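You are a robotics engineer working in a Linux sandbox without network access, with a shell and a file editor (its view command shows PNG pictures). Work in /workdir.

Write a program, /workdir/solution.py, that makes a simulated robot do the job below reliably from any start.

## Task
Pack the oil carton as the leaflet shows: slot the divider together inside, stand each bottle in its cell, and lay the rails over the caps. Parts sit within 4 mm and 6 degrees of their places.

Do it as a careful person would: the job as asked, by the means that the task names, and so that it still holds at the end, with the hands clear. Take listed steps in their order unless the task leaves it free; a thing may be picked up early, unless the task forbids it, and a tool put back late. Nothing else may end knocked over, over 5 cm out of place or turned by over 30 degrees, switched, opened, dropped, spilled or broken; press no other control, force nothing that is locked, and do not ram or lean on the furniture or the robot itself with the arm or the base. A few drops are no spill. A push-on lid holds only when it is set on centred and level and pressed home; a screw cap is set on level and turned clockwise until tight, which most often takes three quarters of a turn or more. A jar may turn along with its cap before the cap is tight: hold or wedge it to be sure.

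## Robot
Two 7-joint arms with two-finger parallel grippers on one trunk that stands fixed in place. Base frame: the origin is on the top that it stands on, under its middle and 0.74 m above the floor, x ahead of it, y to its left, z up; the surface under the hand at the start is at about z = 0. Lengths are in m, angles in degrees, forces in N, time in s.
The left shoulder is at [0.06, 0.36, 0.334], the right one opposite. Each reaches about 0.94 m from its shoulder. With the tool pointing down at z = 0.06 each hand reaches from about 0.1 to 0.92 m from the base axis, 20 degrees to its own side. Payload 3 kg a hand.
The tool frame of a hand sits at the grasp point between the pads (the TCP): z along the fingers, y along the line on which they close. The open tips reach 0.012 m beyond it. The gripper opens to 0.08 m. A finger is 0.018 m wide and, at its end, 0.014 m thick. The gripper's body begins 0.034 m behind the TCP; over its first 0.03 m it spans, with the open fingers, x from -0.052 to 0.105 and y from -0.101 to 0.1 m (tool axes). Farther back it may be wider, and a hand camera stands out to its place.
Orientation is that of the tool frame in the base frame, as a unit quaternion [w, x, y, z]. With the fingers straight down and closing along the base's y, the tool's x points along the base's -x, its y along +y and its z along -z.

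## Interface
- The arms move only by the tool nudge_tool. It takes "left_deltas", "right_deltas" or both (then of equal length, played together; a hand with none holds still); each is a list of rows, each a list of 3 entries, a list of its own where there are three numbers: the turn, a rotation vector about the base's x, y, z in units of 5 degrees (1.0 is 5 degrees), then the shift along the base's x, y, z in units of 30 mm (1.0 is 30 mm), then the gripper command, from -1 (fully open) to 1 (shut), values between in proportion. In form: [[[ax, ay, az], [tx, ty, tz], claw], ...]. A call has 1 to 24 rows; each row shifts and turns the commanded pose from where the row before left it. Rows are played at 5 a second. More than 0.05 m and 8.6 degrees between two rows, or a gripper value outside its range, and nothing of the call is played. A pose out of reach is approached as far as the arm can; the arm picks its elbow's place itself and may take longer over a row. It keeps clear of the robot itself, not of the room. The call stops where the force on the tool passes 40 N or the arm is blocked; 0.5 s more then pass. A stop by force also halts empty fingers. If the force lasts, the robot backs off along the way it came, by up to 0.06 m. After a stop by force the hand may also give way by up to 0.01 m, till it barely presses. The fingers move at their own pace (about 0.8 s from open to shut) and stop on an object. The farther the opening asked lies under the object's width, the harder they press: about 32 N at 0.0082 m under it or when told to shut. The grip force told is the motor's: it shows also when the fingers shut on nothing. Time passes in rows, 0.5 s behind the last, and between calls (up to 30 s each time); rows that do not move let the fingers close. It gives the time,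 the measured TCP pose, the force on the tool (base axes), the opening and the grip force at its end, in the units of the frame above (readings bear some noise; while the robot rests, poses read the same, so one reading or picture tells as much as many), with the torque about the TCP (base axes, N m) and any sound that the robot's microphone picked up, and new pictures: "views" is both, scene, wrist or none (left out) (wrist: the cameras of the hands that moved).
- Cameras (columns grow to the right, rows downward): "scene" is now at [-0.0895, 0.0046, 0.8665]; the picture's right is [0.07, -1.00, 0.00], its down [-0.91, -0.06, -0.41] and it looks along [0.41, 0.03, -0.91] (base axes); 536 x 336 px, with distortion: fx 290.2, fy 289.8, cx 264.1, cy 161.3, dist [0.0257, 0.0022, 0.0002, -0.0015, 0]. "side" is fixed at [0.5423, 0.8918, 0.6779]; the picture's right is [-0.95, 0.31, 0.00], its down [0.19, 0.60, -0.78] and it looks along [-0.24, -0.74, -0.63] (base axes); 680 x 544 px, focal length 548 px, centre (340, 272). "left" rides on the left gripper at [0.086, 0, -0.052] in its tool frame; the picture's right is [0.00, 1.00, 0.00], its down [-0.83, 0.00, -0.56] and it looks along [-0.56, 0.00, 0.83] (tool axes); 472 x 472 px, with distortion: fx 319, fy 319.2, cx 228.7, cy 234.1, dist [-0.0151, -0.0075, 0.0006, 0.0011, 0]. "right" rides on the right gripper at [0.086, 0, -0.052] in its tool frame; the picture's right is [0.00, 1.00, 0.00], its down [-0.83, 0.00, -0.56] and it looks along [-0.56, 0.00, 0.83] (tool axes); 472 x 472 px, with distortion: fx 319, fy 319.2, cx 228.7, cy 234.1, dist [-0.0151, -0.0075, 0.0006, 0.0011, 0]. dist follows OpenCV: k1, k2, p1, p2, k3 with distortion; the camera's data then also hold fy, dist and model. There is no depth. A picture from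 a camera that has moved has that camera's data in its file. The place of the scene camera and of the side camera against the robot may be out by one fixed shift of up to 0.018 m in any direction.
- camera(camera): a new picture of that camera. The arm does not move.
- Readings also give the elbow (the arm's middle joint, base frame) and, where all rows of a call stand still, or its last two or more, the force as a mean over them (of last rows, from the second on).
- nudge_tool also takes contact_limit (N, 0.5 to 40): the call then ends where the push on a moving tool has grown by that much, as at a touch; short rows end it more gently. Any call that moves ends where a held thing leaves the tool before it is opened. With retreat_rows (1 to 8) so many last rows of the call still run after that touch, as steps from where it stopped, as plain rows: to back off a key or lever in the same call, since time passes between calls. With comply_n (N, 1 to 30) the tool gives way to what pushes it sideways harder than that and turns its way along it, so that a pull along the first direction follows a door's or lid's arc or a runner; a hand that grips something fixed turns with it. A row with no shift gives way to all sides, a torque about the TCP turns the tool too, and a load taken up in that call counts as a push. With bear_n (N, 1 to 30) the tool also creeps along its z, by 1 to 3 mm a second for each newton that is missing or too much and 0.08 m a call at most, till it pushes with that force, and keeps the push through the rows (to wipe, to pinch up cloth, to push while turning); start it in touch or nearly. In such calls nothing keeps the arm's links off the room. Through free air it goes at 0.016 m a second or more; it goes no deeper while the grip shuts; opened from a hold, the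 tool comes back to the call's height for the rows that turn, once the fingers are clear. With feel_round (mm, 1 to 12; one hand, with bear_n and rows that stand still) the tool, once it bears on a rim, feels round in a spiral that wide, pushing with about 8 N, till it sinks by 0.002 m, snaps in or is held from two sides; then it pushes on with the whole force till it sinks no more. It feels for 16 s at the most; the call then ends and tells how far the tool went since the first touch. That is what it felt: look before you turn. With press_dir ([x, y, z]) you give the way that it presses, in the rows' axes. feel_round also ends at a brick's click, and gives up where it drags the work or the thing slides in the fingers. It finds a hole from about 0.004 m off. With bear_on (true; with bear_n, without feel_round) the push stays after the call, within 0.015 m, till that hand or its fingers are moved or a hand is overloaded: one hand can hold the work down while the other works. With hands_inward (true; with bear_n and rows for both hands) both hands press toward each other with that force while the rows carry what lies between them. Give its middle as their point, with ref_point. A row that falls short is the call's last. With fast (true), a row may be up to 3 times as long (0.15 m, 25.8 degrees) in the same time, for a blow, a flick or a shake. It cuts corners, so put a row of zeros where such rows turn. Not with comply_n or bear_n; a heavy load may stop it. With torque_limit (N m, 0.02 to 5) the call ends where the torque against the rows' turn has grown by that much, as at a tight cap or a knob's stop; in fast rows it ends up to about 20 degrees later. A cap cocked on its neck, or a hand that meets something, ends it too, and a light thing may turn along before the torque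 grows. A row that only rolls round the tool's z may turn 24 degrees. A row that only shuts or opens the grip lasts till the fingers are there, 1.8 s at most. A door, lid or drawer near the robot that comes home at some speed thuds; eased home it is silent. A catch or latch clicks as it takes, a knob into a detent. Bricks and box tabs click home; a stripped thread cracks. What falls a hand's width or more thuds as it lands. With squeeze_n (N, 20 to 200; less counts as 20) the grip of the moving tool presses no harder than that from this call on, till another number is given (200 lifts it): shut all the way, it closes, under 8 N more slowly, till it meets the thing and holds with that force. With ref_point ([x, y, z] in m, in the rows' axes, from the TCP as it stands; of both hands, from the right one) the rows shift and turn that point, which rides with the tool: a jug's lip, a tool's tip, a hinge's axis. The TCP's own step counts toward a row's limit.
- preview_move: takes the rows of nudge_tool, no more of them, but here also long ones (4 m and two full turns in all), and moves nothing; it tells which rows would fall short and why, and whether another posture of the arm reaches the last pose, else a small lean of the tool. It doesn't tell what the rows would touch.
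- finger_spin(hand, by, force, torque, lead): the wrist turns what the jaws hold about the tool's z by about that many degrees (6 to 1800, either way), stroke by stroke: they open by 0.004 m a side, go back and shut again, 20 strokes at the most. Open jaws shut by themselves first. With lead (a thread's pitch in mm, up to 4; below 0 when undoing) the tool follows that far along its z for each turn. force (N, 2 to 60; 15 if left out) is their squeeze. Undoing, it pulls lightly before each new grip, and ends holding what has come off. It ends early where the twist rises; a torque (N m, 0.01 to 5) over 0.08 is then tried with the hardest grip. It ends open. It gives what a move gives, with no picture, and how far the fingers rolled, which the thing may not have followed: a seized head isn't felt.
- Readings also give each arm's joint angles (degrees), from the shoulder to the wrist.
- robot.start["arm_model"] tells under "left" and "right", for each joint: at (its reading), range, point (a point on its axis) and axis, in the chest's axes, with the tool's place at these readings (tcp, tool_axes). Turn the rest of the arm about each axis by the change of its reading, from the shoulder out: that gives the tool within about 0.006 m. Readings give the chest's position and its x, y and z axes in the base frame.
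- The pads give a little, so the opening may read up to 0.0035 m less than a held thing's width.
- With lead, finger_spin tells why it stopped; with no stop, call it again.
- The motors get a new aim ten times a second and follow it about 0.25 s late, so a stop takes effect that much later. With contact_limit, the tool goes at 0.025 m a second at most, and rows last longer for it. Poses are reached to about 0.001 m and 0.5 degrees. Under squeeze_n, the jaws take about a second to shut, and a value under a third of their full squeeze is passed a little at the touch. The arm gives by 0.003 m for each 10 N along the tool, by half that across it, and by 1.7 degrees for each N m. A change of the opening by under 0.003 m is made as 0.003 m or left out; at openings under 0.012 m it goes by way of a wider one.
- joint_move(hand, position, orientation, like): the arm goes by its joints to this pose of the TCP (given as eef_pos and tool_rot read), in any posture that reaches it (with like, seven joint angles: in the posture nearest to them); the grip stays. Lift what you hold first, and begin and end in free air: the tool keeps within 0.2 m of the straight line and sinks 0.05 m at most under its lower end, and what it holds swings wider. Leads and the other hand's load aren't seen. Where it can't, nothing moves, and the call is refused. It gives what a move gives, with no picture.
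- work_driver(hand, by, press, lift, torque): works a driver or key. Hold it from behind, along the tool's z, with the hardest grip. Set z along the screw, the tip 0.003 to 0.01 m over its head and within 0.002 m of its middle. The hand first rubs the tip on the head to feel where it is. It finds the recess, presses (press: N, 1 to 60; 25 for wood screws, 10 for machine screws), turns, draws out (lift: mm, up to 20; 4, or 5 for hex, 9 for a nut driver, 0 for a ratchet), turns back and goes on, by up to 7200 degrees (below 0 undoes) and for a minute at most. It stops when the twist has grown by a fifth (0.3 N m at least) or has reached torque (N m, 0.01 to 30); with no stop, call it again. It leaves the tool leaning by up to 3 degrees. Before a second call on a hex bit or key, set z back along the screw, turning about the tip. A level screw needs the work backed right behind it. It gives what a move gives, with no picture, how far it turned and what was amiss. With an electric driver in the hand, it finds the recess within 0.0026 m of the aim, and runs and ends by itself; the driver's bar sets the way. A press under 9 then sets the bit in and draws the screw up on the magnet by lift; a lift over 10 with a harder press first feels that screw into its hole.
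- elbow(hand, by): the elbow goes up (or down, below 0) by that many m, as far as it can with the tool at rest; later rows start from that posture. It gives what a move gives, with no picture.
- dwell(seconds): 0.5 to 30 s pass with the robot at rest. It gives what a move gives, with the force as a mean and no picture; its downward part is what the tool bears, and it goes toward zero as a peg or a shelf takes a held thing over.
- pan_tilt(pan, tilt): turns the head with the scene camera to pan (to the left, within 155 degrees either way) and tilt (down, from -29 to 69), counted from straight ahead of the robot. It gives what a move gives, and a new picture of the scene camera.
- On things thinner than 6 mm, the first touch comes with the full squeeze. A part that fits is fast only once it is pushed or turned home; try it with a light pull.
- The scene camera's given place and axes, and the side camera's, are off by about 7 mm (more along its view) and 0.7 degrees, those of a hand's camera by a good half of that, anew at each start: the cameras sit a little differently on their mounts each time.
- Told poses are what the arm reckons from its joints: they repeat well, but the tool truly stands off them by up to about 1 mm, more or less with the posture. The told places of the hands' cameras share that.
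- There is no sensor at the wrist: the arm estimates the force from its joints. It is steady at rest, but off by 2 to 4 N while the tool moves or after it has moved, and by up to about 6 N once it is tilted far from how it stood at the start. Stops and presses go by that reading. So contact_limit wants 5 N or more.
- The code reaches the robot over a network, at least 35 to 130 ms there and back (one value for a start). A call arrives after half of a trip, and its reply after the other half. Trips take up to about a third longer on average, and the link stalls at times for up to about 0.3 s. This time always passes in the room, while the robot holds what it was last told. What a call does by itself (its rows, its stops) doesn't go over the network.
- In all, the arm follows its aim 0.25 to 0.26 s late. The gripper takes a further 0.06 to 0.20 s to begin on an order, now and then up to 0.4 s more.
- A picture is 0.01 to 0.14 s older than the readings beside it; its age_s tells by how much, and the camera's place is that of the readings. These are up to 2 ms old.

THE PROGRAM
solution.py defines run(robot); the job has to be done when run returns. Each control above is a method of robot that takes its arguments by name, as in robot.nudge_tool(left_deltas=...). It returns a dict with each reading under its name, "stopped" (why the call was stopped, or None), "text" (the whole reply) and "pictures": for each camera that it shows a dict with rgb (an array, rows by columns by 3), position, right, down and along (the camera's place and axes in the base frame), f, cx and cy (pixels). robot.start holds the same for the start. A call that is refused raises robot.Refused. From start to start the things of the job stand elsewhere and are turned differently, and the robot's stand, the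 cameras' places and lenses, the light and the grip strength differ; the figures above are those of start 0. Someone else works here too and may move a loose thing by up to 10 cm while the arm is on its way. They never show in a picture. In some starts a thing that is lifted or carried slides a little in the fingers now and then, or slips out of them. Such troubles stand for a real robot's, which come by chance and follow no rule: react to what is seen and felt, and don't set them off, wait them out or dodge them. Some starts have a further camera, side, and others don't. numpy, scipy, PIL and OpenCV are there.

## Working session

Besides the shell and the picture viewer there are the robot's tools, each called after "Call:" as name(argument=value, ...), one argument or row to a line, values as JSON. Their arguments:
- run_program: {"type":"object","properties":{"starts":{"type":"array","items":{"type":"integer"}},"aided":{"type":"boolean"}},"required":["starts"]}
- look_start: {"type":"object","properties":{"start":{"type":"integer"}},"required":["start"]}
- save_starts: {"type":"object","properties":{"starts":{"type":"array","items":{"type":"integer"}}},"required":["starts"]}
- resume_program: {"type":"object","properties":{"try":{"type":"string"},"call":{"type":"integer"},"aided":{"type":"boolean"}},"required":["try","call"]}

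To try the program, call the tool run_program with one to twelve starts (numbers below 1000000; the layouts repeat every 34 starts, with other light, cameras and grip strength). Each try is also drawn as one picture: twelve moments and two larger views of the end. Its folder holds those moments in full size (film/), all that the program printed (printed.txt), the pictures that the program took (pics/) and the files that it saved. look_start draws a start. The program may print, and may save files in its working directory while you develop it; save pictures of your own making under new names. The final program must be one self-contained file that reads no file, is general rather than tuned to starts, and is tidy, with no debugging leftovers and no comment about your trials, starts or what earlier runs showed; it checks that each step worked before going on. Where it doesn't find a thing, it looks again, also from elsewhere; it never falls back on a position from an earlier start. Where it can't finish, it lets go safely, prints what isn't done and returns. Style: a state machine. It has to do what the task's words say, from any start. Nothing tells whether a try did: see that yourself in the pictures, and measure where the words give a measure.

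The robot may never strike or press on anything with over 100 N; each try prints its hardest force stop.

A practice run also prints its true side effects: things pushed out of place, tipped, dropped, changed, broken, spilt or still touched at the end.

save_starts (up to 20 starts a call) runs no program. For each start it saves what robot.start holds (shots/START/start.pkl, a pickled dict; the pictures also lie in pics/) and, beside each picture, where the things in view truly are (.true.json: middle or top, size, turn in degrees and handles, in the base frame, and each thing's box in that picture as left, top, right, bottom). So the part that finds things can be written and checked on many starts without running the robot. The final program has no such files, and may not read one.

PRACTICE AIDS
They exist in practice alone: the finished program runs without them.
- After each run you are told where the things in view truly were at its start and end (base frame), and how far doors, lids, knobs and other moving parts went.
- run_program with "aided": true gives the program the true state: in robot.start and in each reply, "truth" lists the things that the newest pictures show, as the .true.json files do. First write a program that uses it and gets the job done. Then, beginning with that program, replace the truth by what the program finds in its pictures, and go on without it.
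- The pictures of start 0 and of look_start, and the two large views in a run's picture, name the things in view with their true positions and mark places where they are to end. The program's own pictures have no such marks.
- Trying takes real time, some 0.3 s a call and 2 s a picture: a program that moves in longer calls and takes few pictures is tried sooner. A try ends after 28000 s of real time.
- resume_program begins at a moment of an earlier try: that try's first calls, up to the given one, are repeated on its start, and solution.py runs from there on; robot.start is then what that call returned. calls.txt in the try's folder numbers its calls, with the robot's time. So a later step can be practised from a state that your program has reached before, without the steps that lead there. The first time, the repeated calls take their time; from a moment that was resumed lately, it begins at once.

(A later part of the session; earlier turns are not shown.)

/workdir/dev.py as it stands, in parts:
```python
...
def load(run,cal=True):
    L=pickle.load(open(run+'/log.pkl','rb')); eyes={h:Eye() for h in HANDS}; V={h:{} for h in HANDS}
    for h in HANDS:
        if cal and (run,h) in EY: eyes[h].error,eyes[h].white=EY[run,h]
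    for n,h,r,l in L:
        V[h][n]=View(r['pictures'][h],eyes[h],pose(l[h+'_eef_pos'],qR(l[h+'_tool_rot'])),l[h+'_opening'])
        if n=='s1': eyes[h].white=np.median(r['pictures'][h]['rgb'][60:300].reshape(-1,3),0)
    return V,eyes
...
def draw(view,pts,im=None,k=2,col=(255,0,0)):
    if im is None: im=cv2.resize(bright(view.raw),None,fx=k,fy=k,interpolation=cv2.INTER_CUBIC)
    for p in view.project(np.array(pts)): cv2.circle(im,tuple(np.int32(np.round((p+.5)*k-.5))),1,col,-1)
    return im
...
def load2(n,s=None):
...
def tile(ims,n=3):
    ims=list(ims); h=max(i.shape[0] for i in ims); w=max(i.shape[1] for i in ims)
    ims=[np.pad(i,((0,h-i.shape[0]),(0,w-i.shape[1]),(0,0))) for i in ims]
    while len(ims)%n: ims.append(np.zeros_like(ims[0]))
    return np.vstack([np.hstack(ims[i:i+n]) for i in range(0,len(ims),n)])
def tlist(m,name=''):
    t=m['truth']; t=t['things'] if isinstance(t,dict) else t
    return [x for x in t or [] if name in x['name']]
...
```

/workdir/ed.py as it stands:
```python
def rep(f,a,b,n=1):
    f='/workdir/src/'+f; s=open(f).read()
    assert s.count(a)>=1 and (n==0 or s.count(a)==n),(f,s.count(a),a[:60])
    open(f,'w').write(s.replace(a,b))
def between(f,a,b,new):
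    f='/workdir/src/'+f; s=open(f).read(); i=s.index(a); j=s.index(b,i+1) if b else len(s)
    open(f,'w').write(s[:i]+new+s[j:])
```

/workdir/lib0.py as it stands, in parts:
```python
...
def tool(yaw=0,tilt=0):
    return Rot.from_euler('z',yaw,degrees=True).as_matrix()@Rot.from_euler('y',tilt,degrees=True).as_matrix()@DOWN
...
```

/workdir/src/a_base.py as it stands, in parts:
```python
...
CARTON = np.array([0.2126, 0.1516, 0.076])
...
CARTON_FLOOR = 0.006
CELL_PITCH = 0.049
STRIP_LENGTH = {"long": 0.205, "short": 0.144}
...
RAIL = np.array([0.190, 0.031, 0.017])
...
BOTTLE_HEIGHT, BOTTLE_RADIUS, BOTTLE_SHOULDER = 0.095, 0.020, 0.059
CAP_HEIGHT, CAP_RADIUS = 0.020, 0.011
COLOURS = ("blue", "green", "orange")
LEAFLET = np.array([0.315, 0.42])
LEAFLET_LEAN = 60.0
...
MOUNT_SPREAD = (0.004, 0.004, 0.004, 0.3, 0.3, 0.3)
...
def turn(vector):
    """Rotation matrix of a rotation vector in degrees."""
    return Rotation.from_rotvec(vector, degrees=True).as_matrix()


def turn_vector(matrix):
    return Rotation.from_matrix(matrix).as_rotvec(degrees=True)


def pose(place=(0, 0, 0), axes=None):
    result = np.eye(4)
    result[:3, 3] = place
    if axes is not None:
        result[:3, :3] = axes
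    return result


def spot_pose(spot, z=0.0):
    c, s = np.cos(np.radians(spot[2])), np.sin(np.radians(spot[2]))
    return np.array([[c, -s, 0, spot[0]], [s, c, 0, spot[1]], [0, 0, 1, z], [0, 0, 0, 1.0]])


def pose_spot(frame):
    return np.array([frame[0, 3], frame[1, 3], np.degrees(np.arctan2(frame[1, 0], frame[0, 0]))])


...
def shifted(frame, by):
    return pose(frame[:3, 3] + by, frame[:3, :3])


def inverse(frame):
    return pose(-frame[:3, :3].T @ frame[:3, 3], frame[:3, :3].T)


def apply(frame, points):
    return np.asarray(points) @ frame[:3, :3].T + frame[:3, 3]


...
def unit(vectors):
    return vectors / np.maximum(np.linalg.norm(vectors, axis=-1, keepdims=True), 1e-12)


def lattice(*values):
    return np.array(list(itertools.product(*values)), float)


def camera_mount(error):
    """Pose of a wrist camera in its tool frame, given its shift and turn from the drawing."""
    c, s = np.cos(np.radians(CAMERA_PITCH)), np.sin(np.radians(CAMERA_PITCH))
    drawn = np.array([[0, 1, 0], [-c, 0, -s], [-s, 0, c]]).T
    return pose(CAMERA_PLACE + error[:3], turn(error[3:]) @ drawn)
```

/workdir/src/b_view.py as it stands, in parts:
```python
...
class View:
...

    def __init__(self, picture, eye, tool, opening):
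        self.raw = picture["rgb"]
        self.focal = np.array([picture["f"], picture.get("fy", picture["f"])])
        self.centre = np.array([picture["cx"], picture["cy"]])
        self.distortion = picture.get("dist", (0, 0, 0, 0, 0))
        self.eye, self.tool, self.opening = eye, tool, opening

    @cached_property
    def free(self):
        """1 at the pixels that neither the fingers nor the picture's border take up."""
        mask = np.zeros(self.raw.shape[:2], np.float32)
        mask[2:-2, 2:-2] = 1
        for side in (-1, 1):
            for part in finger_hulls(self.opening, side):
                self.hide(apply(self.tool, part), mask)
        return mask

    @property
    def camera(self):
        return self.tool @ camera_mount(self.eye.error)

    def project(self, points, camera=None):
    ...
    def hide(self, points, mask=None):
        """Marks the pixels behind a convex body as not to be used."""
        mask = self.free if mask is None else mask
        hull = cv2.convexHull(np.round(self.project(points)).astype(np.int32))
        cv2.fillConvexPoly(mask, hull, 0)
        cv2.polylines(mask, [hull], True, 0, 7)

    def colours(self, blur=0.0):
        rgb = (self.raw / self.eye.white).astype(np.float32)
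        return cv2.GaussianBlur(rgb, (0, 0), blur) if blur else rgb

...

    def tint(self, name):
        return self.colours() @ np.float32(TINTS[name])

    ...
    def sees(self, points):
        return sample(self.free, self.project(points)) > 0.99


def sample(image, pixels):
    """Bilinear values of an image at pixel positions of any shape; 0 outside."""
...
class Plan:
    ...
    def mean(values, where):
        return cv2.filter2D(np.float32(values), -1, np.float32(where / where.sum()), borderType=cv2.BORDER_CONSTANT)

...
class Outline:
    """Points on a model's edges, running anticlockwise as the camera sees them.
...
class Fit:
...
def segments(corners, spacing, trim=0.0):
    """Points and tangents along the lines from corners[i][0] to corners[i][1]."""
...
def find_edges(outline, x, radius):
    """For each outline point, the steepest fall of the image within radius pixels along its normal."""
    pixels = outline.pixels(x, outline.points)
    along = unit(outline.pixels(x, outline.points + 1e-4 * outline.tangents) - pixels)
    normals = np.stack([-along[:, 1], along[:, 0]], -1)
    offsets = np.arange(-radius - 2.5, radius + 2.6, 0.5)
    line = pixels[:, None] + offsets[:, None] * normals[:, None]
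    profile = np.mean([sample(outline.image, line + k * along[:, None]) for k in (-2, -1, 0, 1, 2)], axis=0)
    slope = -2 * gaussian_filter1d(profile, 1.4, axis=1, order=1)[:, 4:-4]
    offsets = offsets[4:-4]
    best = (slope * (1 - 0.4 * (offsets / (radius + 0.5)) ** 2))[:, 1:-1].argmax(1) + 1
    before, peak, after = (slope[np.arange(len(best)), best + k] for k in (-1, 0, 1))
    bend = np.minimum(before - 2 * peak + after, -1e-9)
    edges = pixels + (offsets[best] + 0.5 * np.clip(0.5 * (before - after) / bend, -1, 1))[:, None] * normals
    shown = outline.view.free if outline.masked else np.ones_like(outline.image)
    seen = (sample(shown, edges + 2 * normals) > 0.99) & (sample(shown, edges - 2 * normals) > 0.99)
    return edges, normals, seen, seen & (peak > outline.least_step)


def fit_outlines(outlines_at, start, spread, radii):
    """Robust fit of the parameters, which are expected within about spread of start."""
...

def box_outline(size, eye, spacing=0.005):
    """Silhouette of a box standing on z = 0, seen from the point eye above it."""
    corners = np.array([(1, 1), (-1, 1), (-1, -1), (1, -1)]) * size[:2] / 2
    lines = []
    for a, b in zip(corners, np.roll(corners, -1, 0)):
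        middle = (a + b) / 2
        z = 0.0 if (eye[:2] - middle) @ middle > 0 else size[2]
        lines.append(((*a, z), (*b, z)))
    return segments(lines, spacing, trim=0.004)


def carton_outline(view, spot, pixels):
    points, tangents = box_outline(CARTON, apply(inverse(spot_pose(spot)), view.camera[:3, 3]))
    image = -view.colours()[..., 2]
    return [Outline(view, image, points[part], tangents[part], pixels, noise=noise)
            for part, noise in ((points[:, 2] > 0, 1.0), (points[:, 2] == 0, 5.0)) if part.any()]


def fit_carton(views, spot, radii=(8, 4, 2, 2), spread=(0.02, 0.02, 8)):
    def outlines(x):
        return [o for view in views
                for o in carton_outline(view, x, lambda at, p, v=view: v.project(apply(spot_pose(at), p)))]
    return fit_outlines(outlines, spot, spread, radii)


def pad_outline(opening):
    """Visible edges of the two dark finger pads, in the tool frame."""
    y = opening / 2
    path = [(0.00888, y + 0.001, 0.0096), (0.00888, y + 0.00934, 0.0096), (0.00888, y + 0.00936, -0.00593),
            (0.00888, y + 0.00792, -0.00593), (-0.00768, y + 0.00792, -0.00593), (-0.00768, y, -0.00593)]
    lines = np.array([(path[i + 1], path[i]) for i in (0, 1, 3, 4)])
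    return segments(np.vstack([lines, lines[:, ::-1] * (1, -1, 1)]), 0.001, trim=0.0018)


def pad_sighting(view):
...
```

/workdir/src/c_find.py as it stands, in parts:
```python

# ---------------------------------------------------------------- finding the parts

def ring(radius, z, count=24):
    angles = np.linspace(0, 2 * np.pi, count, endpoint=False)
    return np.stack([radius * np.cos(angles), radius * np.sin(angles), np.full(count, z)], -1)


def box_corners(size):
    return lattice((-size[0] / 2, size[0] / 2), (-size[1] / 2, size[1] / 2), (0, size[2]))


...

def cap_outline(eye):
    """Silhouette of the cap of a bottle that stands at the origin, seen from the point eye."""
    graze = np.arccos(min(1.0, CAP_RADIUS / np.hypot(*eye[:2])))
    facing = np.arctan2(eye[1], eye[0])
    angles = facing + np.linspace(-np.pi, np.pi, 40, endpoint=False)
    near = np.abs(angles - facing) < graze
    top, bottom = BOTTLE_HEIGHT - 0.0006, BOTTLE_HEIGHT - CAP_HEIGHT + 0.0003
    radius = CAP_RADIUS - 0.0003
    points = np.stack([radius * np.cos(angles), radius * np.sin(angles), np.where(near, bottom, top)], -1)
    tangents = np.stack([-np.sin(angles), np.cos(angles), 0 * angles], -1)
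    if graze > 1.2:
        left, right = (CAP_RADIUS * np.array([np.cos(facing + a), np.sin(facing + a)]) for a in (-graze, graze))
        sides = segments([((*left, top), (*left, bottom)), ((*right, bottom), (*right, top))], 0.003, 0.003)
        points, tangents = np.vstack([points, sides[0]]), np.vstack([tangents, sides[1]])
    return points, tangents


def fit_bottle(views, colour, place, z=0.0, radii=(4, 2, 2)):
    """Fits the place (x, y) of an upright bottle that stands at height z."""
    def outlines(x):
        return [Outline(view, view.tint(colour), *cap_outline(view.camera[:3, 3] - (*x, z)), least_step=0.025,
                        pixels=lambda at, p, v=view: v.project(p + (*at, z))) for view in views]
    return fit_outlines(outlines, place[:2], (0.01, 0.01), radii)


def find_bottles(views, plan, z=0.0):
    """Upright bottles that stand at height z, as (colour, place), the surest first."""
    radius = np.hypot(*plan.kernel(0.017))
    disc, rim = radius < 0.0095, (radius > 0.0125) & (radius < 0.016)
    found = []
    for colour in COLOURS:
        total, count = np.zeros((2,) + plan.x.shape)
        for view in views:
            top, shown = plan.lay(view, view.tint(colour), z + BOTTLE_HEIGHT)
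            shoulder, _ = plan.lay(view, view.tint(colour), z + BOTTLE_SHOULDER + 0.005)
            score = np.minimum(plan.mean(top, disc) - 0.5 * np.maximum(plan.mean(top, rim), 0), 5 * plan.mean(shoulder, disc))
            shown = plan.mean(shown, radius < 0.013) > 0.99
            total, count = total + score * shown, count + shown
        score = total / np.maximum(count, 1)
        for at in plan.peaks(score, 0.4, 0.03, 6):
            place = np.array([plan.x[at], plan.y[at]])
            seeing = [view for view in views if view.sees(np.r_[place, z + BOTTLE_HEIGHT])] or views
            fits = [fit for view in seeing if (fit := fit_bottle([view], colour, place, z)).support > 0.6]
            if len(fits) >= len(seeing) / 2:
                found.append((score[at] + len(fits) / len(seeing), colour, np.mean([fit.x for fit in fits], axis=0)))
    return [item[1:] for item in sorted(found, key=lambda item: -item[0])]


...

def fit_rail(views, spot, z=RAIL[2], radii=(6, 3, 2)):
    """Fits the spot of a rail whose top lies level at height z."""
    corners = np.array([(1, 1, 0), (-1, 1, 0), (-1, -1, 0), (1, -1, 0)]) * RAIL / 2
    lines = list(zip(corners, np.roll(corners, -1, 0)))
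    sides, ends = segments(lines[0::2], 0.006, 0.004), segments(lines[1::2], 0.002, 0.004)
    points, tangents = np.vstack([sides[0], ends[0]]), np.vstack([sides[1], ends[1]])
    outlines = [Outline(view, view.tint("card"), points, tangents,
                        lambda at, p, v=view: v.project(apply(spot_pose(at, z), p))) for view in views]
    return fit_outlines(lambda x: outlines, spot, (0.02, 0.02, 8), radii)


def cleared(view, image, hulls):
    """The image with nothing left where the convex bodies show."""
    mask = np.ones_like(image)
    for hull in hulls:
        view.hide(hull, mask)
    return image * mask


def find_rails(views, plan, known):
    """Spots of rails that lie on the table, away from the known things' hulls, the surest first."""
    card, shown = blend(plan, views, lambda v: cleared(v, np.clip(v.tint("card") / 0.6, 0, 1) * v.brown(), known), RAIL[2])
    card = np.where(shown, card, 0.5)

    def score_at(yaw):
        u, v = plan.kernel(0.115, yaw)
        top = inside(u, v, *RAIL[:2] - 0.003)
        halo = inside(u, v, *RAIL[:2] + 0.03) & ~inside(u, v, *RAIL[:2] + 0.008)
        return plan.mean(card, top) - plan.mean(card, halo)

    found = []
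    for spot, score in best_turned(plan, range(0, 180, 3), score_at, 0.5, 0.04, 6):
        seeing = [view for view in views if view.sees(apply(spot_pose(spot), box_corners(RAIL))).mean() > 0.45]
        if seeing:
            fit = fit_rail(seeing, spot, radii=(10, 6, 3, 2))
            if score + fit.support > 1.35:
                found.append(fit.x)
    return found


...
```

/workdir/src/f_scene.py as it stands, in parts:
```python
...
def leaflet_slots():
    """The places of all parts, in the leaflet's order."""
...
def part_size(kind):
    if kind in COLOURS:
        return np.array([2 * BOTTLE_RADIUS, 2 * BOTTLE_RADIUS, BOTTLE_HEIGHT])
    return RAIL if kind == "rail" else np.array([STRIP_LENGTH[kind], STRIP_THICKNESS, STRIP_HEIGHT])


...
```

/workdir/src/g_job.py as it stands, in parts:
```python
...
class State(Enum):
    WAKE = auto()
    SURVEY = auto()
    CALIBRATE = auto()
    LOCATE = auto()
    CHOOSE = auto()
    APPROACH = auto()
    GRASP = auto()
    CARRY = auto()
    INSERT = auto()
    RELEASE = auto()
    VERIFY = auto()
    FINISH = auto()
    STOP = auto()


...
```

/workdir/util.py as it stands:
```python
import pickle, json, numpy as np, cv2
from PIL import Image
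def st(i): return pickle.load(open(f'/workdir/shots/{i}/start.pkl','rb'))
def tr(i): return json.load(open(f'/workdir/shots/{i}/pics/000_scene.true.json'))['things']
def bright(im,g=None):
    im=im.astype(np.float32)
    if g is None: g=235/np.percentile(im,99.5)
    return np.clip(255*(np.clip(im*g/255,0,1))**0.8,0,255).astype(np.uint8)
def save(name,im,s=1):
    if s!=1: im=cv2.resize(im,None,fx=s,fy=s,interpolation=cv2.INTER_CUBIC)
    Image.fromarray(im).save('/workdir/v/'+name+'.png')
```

View /workdir/v/a.png

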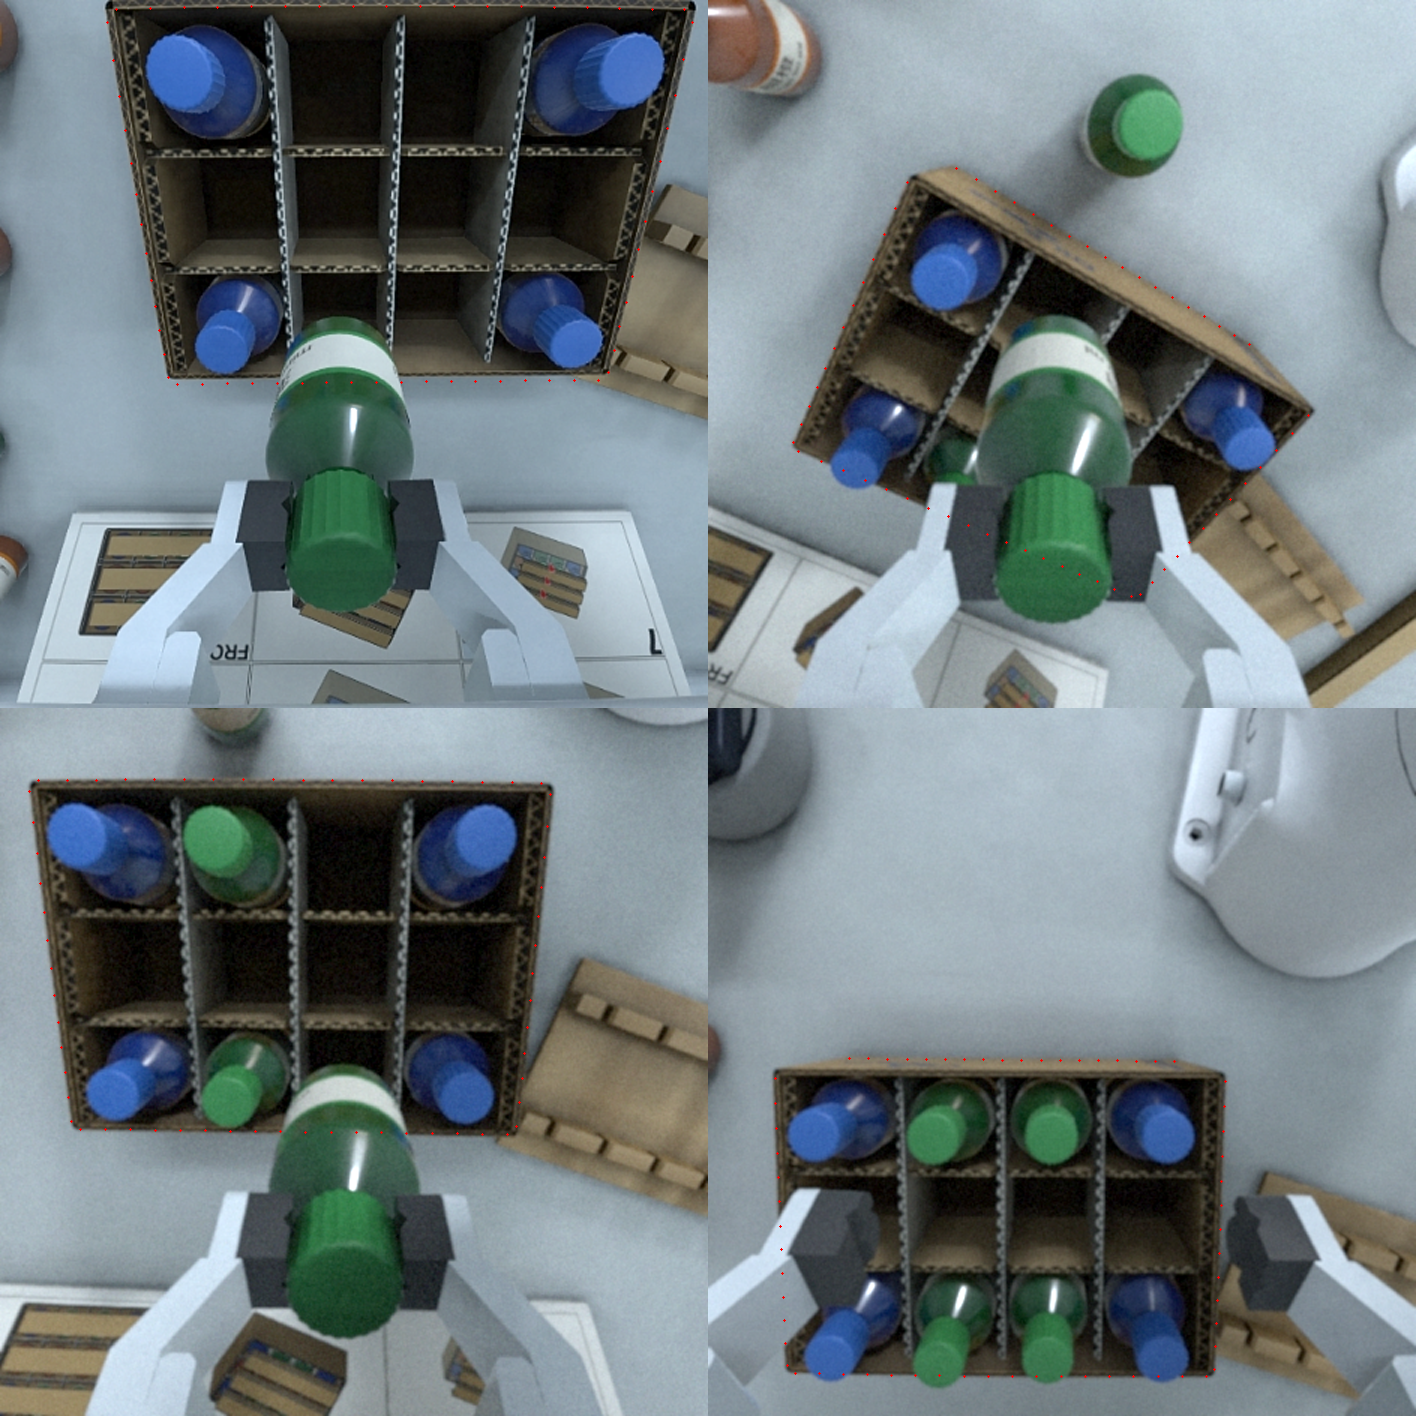

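```bash
cd /workdir && cat > t.py <<'EOF'
from dev import *
def edge_image(v): return -np.clip(v.colours()[...,2],0,None)
for s in (0,3,5,7,10,12):
    V,D=load2(9,s); M=D['views']
    idx=[i for i,m in enumerate(M) if m['state']=='VERIFY' and m['kind'] in COLOURS]
    vs=[V[i] for i in idx]; n=len(vs)
    for v in vs:
        fr=spot_pose(M[idx[-1]]['carton'])
        for sl in leaflet_slots()[5:v.m['slot']+1]: v.hide(apply(fr@sl.frame,ring(0.011,0.095,12)))
    sv=[V[i] for i in range(6)]; sv=[v for v in sv if v.sees(apply(spot_pose(M[8]['carton']),box_corners(CARTON))).all()]
    cv=[V[i] for i,m in enumerate(M) if m['state']=='CALIBRATE']
    allv=vs+sv+cv; N=len(allv)
    H={'left':0,'right':6}
    def outl(x):
        o=[]
        for i,v in enumerate(allv):
            h=H[v.m['hand']]; k=12 if i<n else 15
            def px(at,p,i=i,v=v,h=h,k=k):
                cam=shifted(v.tool@camera_mount(at[h:h+6]),at[23+3*i:26+3*i])
                top=p[:,2:]>0
                q=np.c_[p[:,:2]*(1+at[18:20]/CARTON[:2]+(~top)*2*at[21]/CARTON[:2]),p[:,2:]+top*at[20]]
                return v.project(apply(spot_pose(at[k:k+3]),q),cam)
            o+=carton_outline(v,x[k:k+3],px)
            if i>=n: o.append(Outline(v,-v.colours()[...,1],*pad_outline(v.opening),masked=False,noise=2.0,pixels=lambda at,p,v=v,h=h: v.project(p,camera_mount(at[h:h+6]))))
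        return o
    e0=np.r_[D['eyes']['left'][0],D['eyes']['right'][0]]
    x0=np.r_[e0,np.median([m['carton'] for m in (M[i] for i in idx)],0),M[11]['carton'],np.zeros(5+3*N)]
    sp=MOUNT_SPREAD*2+(.01,.01,3)*2+(.003,)*5+(.0004,)*3*N
    f=fit_outlines(outl,x0,sp,(5,3,2,2))
    k=np.array([1000]*3+[1]*3)
    print(s,n,len(sv),len(cv),'sup %.2f'%f.support,'dL dW dH dfloor',f.x[18:22]*1000,f.sigma[18:22]*1000,'dleft',(f.x[:6]-e0[:6])*k,'dright',(f.x[6:12]-e0[6:])*k,'rms',(f.x[23:].reshape(-1,3).std(0)*1000))
EOF
time python t.py
```

```text
0 11 2 3 sup 0.97 dL dW dH dfloor [ 0.05 -0.01 -0.21  0.5 ] [0.31 0.23 0.33 0.34] dleft [-0.02  0.22  0.03 -0.04 -0.03  0.16] dright [-0.01 -0.32  0.08 -0.04 -0.03 -0.16] rms [0.1  0.16 0.16]
3 10 3 3 sup 0.92 dL dW dH dfloor [ 0.09 -0.08  0.24  0.47] [0.33 0.26 0.35 0.34] dleft [ 0.01  0.04 -0.03  0.03  0.    0.  ] dright [-0.02 -0.   -0.04 -0.03  0.01  0.02] rms [0.14 0.12 0.1 ]
5 11 2 3 sup 0.98 dL dW dH dfloor [-0.3  -0.15  0.39  0.25] [0.31 0.23 0.34 0.41] dleft [ 0.01  0.07 -0.09  0.    0.05  0.04] dright [-0.03 -0.13 -0.02 -0.02  0.02 -0.06] rms [0.15 0.2  0.14]
7 7 3 3 sup 0.97 dL dW dH dfloor [-0.01 -0.07 -0.04  0.39] [0.27 0.22 0.33 0.35] dleft [-0.03  0.05 -0.02  0.04  0.02  0.01] dright [ 0.1   0.1   0.18  0.02 -0.12  0.05] rms [0.24 0.2  0.11]
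10 11 2 3 sup 0.95 dL dW dH dfloor [-0.14  0.    0.01  0.51] [0.31 0.22 0.33 0.31] dleft [ 0.01  0.09  0.04  0.02 -0.03  0.04] dright [-0.02 -0.4  -0.01 -0.1   0.01 -0.17] rms [0.11 0.12 0.08]
12 12 3 3 sup 0.92 dL dW dH dfloor [-0.12 -0.08  0.58  0.4 ] [0.33 0.23 0.35 0.48] dleft [ 0.09 -0.22 -0.07 -0.02  0.01 -0.12] dright [-0.14 -0.13  0.32  0.05 -0.02 -0.03] rms [0.21 0.18 0.22]
real	0m6.166s
user	0m8.727s
sys	0m0.123s
```

```bash
cd /workdir && cat > chk.py <<'EOF'
# slides in hand and moved things, from the truth in aided logs
from dev import *
import sys
NAME={'long':'long strip','short':'short strip','blue':'blue','green':'green','orange':'orange'}
for run in sorted(glob.glob('runs/%03d_start*'%int(sys.argv[1])),key=lambda r:int(r.split('start')[1])):
    D=pickle.load(open(run+'/dev.pkl','rb')); out=[]; worst=0
    for i,m in enumerate(D['views']):
        if m['in_hand'] is None or m['kind']=='rail' or not m['truth']: continue
        c=apply(m['tool']@m['in_hand'],(0,0,part_size(m['kind'])[2]/2))
        T=tlist(m,NAME[m['kind']])
        if not T: continue
        t=min(T,key=lambda t:np.linalg.norm(t['centre']-c)); d=(t['centre']-c)@m['tool'][:3,:3]*1000
        if np.linalg.norm(d)>30 and m['kind'] in COLOURS: continue
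        if np.abs(d).max()>2.0 or t['tilt']>1: out.append('v%d %s %s tilt %s'%(i,m['kind'],d.round(1),t['tilt']))
    for i,m in enumerate(D['views']):
        pass
    print(run[5:],out)
EOF
python chk.py 9; grep -h relocate runs/009*/out.txt | awk '{gsub(/[\[\]]/," "); if ($4*$4+$5*$5>16 || $6<0.7) print}'; grep -h track runs/009*/out.txt | awk '{gsub(/[\[\]]/," "); if ($5*$5+$7*$7>0.3 || $4<0.85 || $8*$8>0.2) print}'; grep -h "at seat\|at entry" runs/009*/out.txt | grep stopped | cut -c1-80
```

```text
009_start0 []
009_start3 []
009_start4 []
009_start5 []
009_start7 []
009_start9 []
009_start10 []
009_start12 []
#398 v126 at seat [ 3.65  0.73 -7.09] stopped in row 2 (left hand): the force on
#83 v28 at seat [  6.27   0.18 -24.42] stopped in row 4 (left hand): the force o
```

```bash
cd /workdir && grep -l "^#83 v28 at seat \[  6.27" runs/009*/out.txt; grep -h -B9 -A6 "^#83 v28 at seat \[  6.27" runs/009*/out.txt | cut -c1-130; grep -h "verify" runs/009*/out.txt | awk '{gsub(/[\[\]]/," "); if (NF==8) print $4,$5,$6,$7,$8}' | awk 'NR%2==1' | head -45 | tr '\n' ';'
```

```text
runs/009_start3/out.txt
#74 v25 at grasp [ 0.01 -0.18 -0.1 ]
#75 v25 grip 0.0023 None
#78 v26 -- INSERT
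#79 v27 track 0.99 [-0.04  0.    0.02] 0.09
#79 v27 carton [-0.01 -0.08  0.02] [0.12 0.1  0.07] 0.97 0.9
#80 v27 at lean [ 0.76 -0.15  0.9 ]
#81 v27 at entry [-0.29  0.49 -0.19] None
#82 v28 track 0.98 [ 0.04  0.   -0.05] -0.05
#83 v28 NOTE nudge_tool {'stopped': "stopped in row 4 (left hand): the force on the tool changed by as much as was asked; the comm
#83 v28 at seat [  6.27   0.18 -24.42] stopped in row 4 (left hand): the force on the tool changed by as much as was asked; the co
#84 v29 track 0.97 [-0.19  0.    0.23] 0.28
#88 v30 carton [ 0.11  0.41 -0.04] [0.11 0.1  0.08] 1.0 0.95
#88 v30 verify [-0.37  1.71  0.19] -0.1 0.94
#88 v30 verify [-0.37  0.22  0.19] 0.1 0.94
#88 v30 -- CHOOSE
#88 v30 plan short left 2.6 hold 0 [371.92 219.96] [ 18. -13.   4. 156.  10.  50.  19.]
-0.45 2.1 -0.25 0.0 0.9;-0.49 1.84 -0.44 0.05 0.89;-0.98 2.06 -0.56 -0.05 0.96;0.09 1.79 -0.81 0.05 0.96;0.17 2.45 -0.75 0.15 0.96;-0.57 2.27 -0.12 0.25 0.9;-1.2 1.62 0.06 0.1 0.89;-0.67 2.71 -0.37 0.1 0.97;0.09 1.57 -0.38 0.25 0.98;-0.72 1.84 -0.43 0.35 0.96;0.33 1.66 -0.06 0.1 0.91;-0.57 1.62 -0.06 0.2 0.9;-0.3 1.71 1.31 -0.3 0.95;-0.18 1.31 0.87 -0.3 0.89;-0.69 1.66 -0.19 0.0 0.96;0.02 -0.7 -0.13 -0.15 0.89;0.62 -0.39 -0.06 -0.25 0.89;-0.37 1.71 0.19 -0.1 0.94;0.09 1.84 0.38 -0.15 0.95;0.09 1.84 -0.13 0.05 0.96;-0.5 1.93 0.19 0.15 0.89;-0.67 1.18 0.06 0.25 0.9;-0.1 2.1 -0.31 0.2 0.96;-0.47 2.01 0.12 -0.05 0.96;-0.34 2.1 0.25 -0.25 0.96;-0.73 1.62 -0.12 0.15 0.87;-0.62 2.23 -0.12 0.1 0.89;-0.46 1.75 -0. -0.2 0.96;-0.49 1.84 -0.19 -0.05 0.97;-1.01 2.58 -0.19 0.05 0.94;0.2 -0.44 0.13 -0.15 0.88;1.39 -0.57 0.26 -0.35 0.87;0.12 1.01 0.12 0.05 0.96;0.08 1.44 0.69 -0.3 0.95;-0.87 2.62 0.19 -0.1 0.96;0.59 -0.22 -0.12 -0.2 0.89;-0.06 -0.35 0.25 -0.15 0.88;-0.55 1.66 0.06 0.05 0.95;-0.78 2.93 0.31 -0.1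 0.94;-0.08 2.14 0.31 -0.05 0.95;
```

```bash
cd /workdir && cat > t.py <<'EOF'
from dev import *
ims=[]; z=np.arange(-0.004,0.1,0.00025)
for s in (0,3,5,12):
    V,D=load2(9,s); M=D['views']
    for i in [i for i,m in enumerate(M) if m['state']=='INSERT' and m['kind'] in COLOURS][::8]:
        v=V[i]; fr=v.tool@v.m['in_hand']; eye=apply(inverse(fr),v.camera[:3,3]); a=np.arctan2(eye[1],eye[0])+np.linspace(-1.2,1.2,120)
        r=np.where(z>0.074,0.011,0.02)[:,None]
        P=np.stack(np.broadcast_arrays(r*np.cos(a),r*np.sin(a),z[:,None]),-1)
        u=sample(v.colours(),v.project(apply(fr,P)))
        w=np.median(u.min(-1)[:,30:90],1); g=np.gradient(gaussian_filter1d(w,2)); k=z<0.06
        print(s,i,v.m['kind'],'label %.1f %.1f'%(z[k][g[k].argmax()]*1000,z[k][g[k].argmin()]*1000),'white %.2f'%np.median(w[(z>0.025)&(z<0.04)]),'glass %.2f'%np.median(w[(z>0.05)&(z<0.058)]))
        ims.append(np.uint8(np.clip(u[::-1]*200,0,255)))
save('a',np.hstack(ims))
EOF
python t.py
```

```text
0 48 blue label 19.5 43.5 white 1.25 glass 0.16
0 72 green label 18.5 43.0 white 1.40 glass 0.21
0 96 orange label 18.8 43.0 white 0.77 glass 0.36
3 48 blue label 18.8 43.0 white 1.29 glass 0.32
3 72 green label 17.5 41.8 white 1.23 glass 0.21
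3 96 orange label 19.0 43.0 white 1.11 glass 0.39
5 48 blue label 18.5 42.8 white 1.12 glass 0.19
5 72 green label 18.5 42.5 white 1.40 glass 0.24
5 96 orange label 19.0 42.8 white 0.73 glass 0.41
12 48 blue label 18.3 42.3 white 1.55 glass 0.25
12 72 green label 17.8 42.0 white 1.55 glass 0.23
12 96 orange label 18.3 42.5 white 0.96 glass 0.40
```

View /workdir/v/a.png

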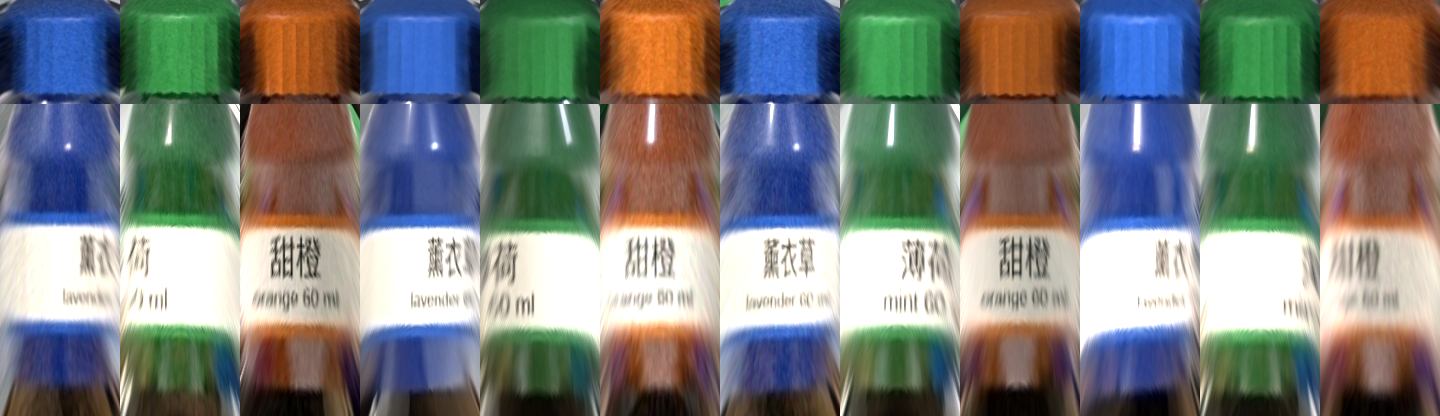

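```bash
cd /workdir && cat > p.py <<'EOF'
from ed import *
rep('a_base.py','CAP_HEIGHT, CAP_RADIUS = 0.020, 0.011\n','CAP_HEIGHT, CAP_RADIUS = 0.020, 0.011\nLABEL = (0.0185, 0.0427)\n')
rep('b_view.py','''    seen = (sample(shown, edges + 2 * normals) > 0.99) & (sample(shown, edges - 2 * normals) > 0.99)
''','''    ends = [edges + 2 * normals, edges - 2 * normals, pixels + 4 * normals, pixels - 4 * normals]
    seen = (sample(shown, np.array(ends)) > 0.99).all(0)
''')
between('b_view.py','def box_outline(','def pad_outline(','''def carton_outline(view, spot, pixels):
    """The carton's silhouette: its rim, and its foot where a wall shows from outside."""
    eye = apply(inverse(spot_pose(spot)), view.camera[:3, 3])
    corners = np.array([(1, 1), (-1, 1), (-1, -1), (1, -1)]) * CARTON[:2] / 2
    outlines = []
    for a, b in zip(corners, np.roll(corners, -1, 0)):
        middle = (a + b) / 2
        wall_shows = (eye[:2] - middle) @ middle > 0
        ends = np.c_[[a, b] + FOOT_SHADOW * unit(middle), (0, 0)] if wall_shows else np.c_[[a, b], (CARTON[2],) * 2]
        outlines.append(Outline(view, view.not_blue, *segments([ends], 0.005, 0.004), pixels, noise=4 if wall_shows else 1))
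    return outlines


def fit_carton(views, spot, radii=(8, 4, 2, 2), spread=(0.02, 0.02, 8)):
    """Fits the carton's spot, allowing for a small error in the cameras' height."""
    def outlines(x):
        return [o for view in views for o in carton_outline(
            view, x[:3], lambda at, points, v=view: v.project(apply(spot_pose(at[:3], at[3]), points)))]
    fit = fit_outlines(outlines, (*spot, 0), (*spread, 0.0004), radii)
    return Fit(fit.x[:3], fit.sigma[:3], fit.support, fit.seen)


''')
rep('a_base.py','CELL_PITCH =','FOOT_SHADOW = 0.00045\nCELL_PITCH =')
rep('b_view.py','''    def tint(self, name):''','''    @cached_property
    def not_blue(self):
        return -self.colours()[..., 2]

    def tint(self, name):''')
between('c_find.py','def cap_outline(','def find_bottles(','''def arc(radius, z, angles):
    """Points and tangents on a level circle, in the order of the angles."""
    c, s = np.cos(angles), np.sin(angles)
    way = np.sign(angles[-1] - angles[0])
    return np.stack([radius * c, radius * s, z + 0 * c], -1), way * np.stack([-s, c, 0 * c], -1)


def joined(*curves):
    return tuple(np.vstack(part) for part in zip(*curves))


def cap_outline(eye):
    """Silhouette of the cap of a bottle that stands at the origin, seen from the point eye."""
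    graze = np.arccos(min(1.0, CAP_RADIUS / np.hypot(*eye[:2])))
    facing = np.arctan2(eye[1], eye[0])
    angles = np.linspace(-np.pi, np.pi, 40, endpoint=False)
    top, bottom = BOTTLE_HEIGHT - 0.0006, BOTTLE_HEIGHT - CAP_HEIGHT + 0.0003
    rims = arc(CAP_RADIUS - 0.0003, np.where(np.abs(angles) < graze, bottom, top), facing + angles)
    if graze < 1.2:
        return rims
    left, right = (CAP_RADIUS * np.array([np.cos(facing + a), np.sin(facing + a)]) for a in (-graze, graze))
    return joined(rims, segments([((*left, top), (*left, bottom)), ((*right, bottom), (*right, top))], 0.003, 0.003))


def label_outline(eye):
    """The near edges of the white band on a bottle's label."""
    angles = np.arctan2(eye[1], eye[0]) + np.linspace(-0.9, 0.9, 16)
    return joined(arc(BOTTLE_RADIUS, LABEL[0], angles), arc(BOTTLE_RADIUS, LABEL[1], angles[::-1]))


def rail_outline():
    corners = np.array([(1, 1, 2), (-1, 1, 2), (-1, -1, 2), (1, -1, 2)]) * RAIL / 2
    lines = list(zip(corners, np.roll(corners, -1, 0)))
    return joined(segments(lines[0::2], 0.006, 0.004), segments(lines[1::2], 0.002, 0.004))


def fit_part(views, kind, frame, spread, radii, pivot=None, label=False):
    """Fits the frame of a bottle or a rail. spread tells how far it may shift and turn in the pivot's axes."""
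    pivot = frame if pivot is None else pivot
    local = inverse(pivot) @ frame
    images = [(view.tint("card" if kind == "rail" else kind), view.colours().min(-1) if label else None) for view in views]
    loose = np.flatnonzero(spread)

    def frame_at(x):
        move = np.zeros(6)
        move[loose] = x
        return pivot @ pose(move[:3], turn(move[3:])) @ local

    def outlines(x):
        found = []
        for view, (tint, white) in zip(views, images):
            def pixels(at, points, view=view):
                return view.project(apply(frame_at(at), points))
            eye = apply(inverse(frame_at(x)), view.camera[:3, 3])
            found.append(Outline(view, tint, *(rail_outline() if kind == "rail" else cap_outline(eye)), pixels, 0.025))
            if label:
                found.append(Outline(view, white, *label_outline(eye), pixels))
        return found

    fit = fit_outlines(outlines, np.zeros(len(loose)), np.array(spread)[loose], radii)
    return Fit(frame_at(fit.x), fit.sigma, fit.support, fit.seen)


def fit_held(view, kind, in_hand):
    """Fits the frame of a held bottle or rail, which may have slid and turned between the pads."""
    def fit_from(depth, pitch):
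        start = view.tool @ pose((0, 0, depth), turn([0, pitch, 0])) @ in_hand
        return fit_part([view], kind, start, (0.004, 0.0004, 0.004, 0.3, 5, 0.3 * (kind == "rail")), (14, 8, 4, 2, 2),
                        pivot=view.tool, label=kind in COLOURS)

    fit = fit_from(0, 0)
    if fit.support < 0.8:
        fit = max([fit] + [fit_from(*start) for start in lattice((0, 0.007), range(-24, 25, 6))], key=lambda f: f.support * f.seen)
    return fit


''')
rep('c_find.py','''            fits = [fit for view in seeing if (fit := fit_bottle([view], colour, place, z)).support > 0.6]
            if len(fits) >= len(seeing) / 2:
                found.append((score[at] + len(fits) / len(seeing), colour, np.mean([fit.x for fit in fits], axis=0)))''','''            fits = [fit_part([view], colour, pose((*place, z)), STANDING, (4, 2, 2)) for view in seeing]
            frames = [fit.x for fit in fits if fit.support > 0.6]
            if len(frames) >= len(fits) / 2:
                found.append((score[at] + len(frames) / len(fits), colour, np.mean(frames, axis=0)))''')
rep('c_find.py','as (colour, place), the surest','as (colour, frame), the surest')
between('c_find.py','def fit_rail(','def cleared(','')
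rep('c_find.py','fit = fit_rail(seeing, spot, radii=(10, 6, 3, 2))','fit = fit_part(seeing, "rail", spot_pose(spot), LYING, (10, 6, 3, 2))')
rep('c_find.py','"""Spots of rails','"""Frames of rails')
rep('c_find.py','''finding the parts

''','''finding the parts

# How far a part may shift (x, y, z) and turn (about x, y, z) from where it is expected.
STANDING = (0.01, 0.01, 0, 0, 0, 0)
LYING = (0.02, 0.02, 0, 0, 0, 8)
PERCHED = (0.005, 0.005, 0.004, 3, 4, 3)


''')
EOF
python p.py && cat > t.py <<'EOF'
from dev import *
import time
R={}
for s in (0,3,5,7,10,12):
    V,D=load2(9,s); M=D['views']
    for i,m in enumerate(M):
        if m['state'] in('INSERT',) and m['in_hand'] is not None and (m['kind']=='rail' or m['kind'] in COLOURS and M[i-1]['state']=='GRASP'):
            v=V[i]; t=time.time(); f=fit_held(v,m['kind'],m['in_hand']); ch=inverse(v.tool@m['in_hand'])@f.x
            row=np.r_[ch[:3,3]*1000,turn_vector(ch[:3,:3])[:2],f.support,f.seen,time.time()-t]
            R.setdefault(m['kind'],[]).append(row)
            if m['kind']=='rail': print(i,row,f.sigma[0]*1000)
for k,r in R.items(): r=np.array(r); print(k,len(r),'mean',r.mean(0),'\n   sd',r.std(0),'\n   max',np.abs(r-r.mean(0)).max(0))
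# rail after release
V,D=load2(9,12)
for i,sl in ((122,17),(128,17),(128,18),(134,17),(134,18),(134,19)):
    seat=spot_pose(D['views'][122]['carton'])@leaflet_slots()[sl].frame
    f=fit_part([V[i]],'rail',seat,PERCHED,(12,6,3,2,2)); ch=inverse(seat)@f.x; print(i,sl,ch[:3,3]*1000,turn_vector(ch[:3,:3]),round(f.support,2),round(f.seen,2))
EOF
python t.py
```

```text
120 [ 0.58 -0.47 -1.6  -0.    0.62  0.93  0.56  0.01] 1.481603429644713
121 [-0.03 -0.43 -1.61 -0.    0.34  0.87  0.4   0.01] 3.767110559620554
126 [-0.73 -0.08 -4.19  0.    1.73  1.    0.5   0.01] 0.2227495374209476
127 [ 1.09 -0.04 -0.56 -0.01 -7.14  1.    0.5   0.01] 0.274237216383365
132 [-0.11 -0.32 -2.02 -0.    0.45  0.88  0.42  0.01] 3.525668818502398
133 [-0.03 -0.31 -1.56 -0.    0.18  0.95  0.42  0.01] 3.477716186957119
blue 24 mean [-0.48  0.01  0.27  0.    0.41  0.99  0.64  0.02] 
   sd [0.38 0.18 0.34 0.07 0.24 0.02 0.01 0.  ] 
   max [0.85 0.4  0.74 0.17 0.55 0.05 0.02 0.01]
green 23 mean [-0.33 -0.01 -0.01  0.    0.29  0.99  0.63  0.02] 
   sd [0.25 0.13 0.24 0.05 0.26 0.04 0.01 0.  ] 
   max [0.54 0.28 0.71 0.12 0.49 0.12 0.03 0.  ]
orange 15 mean [-0.45 -0.06  0.36 -0.02  0.27  0.96  0.63  0.06] 
   sd [0.35 0.1  0.69 0.04 0.35 0.07 0.01 0.11] 
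   max [1.04 0.17 1.58 0.07 0.69 0.16 0.02 0.29]
rail 6 mean [ 0.13 -0.28 -1.92 -0.   -0.64  0.94  0.47  0.01] 
   sd [0.57 0.16 1.11 0.   2.95 0.05 0.06 0.  ] 
   max [0.96 0.24 2.27 0.01 6.51 0.07 0.1  0.  ]
122 17 [1.43 0.66 0.37] [0.08 0.05 0.47] 1.0 0.77
128 17 [1.13 0.64 0.05] [-0.16 -0.08  0.5 ] 1.0 0.93
128 18 [-0.44  1.01 11.19] [-0.27  1.74  0.24] 0.67 1.0
134 17 [ 1.1   0.11 -0.23] [ 0.36 -0.31  1.01] 1.0 0.92
134 18 [-1.86  1.03  9.97] [-8.43  3.73  1.1 ] 0.96 0.75
134 19 [ 2.04  0.74 -0.17] [ 0.41  0.17 -0.08] 1.0 1.0
```

```bash
cd /workdir && cat > t.py <<'EOF'
from dev import *
V,D=load2(9,12); M=D['views']
sc=D['keep']['scene'][0]; rails=[f for k,f in sc['loose'] if k=='rail']
for group in ((117,118,119),(123,124,125),(129,130,131)):
    vs=[V[i] for i in group]
    fr=min(rails,key=lambda f:np.linalg.norm(f[:2,3]-vs[0].tool[:2,3]))
    vs+=[V[i] for i in range(6) if V[i].sees(apply(fr,box_corners(RAIL))).all()]
    P,T=rail_outline()
    def outl(x): return [Outline(v,v.tint('card'),P,T,lambda at,p,v=v,i=i: v.project(apply(spot_pose(at[:3]),p*(1+at[3:6]/RAIL))+at[6+3*i:9+3*i]),0.025) for i,v in enumerate(vs)]
    f=fit_outlines(outl,np.r_[pose_spot(fr),np.zeros(3+3*len(vs))],(.01,.01,3,.005,.003,.003)+(.0003,)*3*len(vs),(8,5,3,2,2))
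    print(len(vs),(RAIL+f.x[3:6])*1000,f.sigma[3:6]*1000,f.support, f.x[6:].reshape(-1,3)[:3].ravel()*1000)
v=V[132]; save('a',tile([cv2.resize(bright(V[i].raw),None,fx=1.5,fy=1.5) for i in (125,129)],2))
EOF
python t.py
```

```text
5 [190.07  31.02  17.81] [0.44 0.14 0.49] 0.9518987341772152 [ 0.05  0.04 -0.05  0.14 -0.08  0.13  0.    0.1  -0.03]
5 [189.91  31.04  17.83] [0.37 0.15 0.48] 0.9630541871921182 [-0.04  0.    0.06  0.08 -0.08 -0.    0.14  0.19 -0.06]
7 [190.71  31.17  16.71] [0.32 0.12 0.37] 0.9630872483221476 [-0.13  0.18 -0.04  0.22  0.2   0.13  0.01  0.04 -0.01]
```

```bash
cd /workdir && cat > t.py <<'EOF'
from dev import *
V,D=load2(9,12); M=D['views']
ims=[]
for g in (119,125,131):
    for i in (g,g+1,g+2):
        v=V[i]; ih=M[g+1]['in_hand']; f=fit_held(v,'rail',ih); ch=inverse(v.tool@ih)@f.x
        print(i,ch[:3,3]*1000,turn_vector(ch[:3,:3]),round(f.support,2),f.sigma*[1000,1000,1000,1,1,1],'tcp z',v.tool[2,3].round(4), (v.tool@ih)[2,3].round(4))
        if g==125: ims.append(draw(v,apply(v.tool@ih,rail_outline()[0]),k=1))
save('a',tile(ims))
EOF
python t.py
```

```text
119 [ 0.04 -0.44 -1.55] [-0.    0.07  0.43] 1.0 [3.75 0.08 1.42 0.28 0.42 0.12] tcp z 0.0168 -0.0
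120 [ 0.58 -0.47 -1.6 ] [-0.    0.62  0.29] 0.93 [1.48 0.11 0.22 0.26 0.58 0.13] tcp z 0.1766 0.1599
121 [-0.03 -0.43 -1.61] [-0.    0.34  0.37] 0.87 [3.77 0.13 1.55 0.28 0.69 0.15] tcp z 0.1051 0.0878
125 [-0.35 -0.1  -2.84] [-0.    0.64 -0.07] 0.98 [0.2  0.08 0.46 0.28 0.57 0.13] tcp z 0.017 -0.0
126 [-0.73 -0.08 -4.19] [ 0.    1.73 -0.05] 1.0 [0.22 0.1  0.57 0.28 0.67 0.14] tcp z 0.1771 0.16
127 [ 1.09 -0.04 -0.56] [-0.01 -7.14  0.08] 1.0 [0.27 0.07 0.42 0.27 0.57 0.14] tcp z 0.1128 0.0958
131 [-0.01 -0.31 -1.85] [-0.    0.13  0.28] 1.0 [3.47 0.08 2.04 0.26 0.49 0.16] tcp z 0.0168 -0.0
132 [-0.11 -0.32 -2.02] [-0.    0.45  0.18] 0.88 [3.53 0.15 2.18 0.27 0.89 0.18] tcp z 0.1768 0.1598
133 [-0.03 -0.31 -1.56] [-0.    0.18  0.29] 0.95 [3.48 0.09 2.05 0.26 0.51 0.16] tcp z 0.1049 0.0879
```

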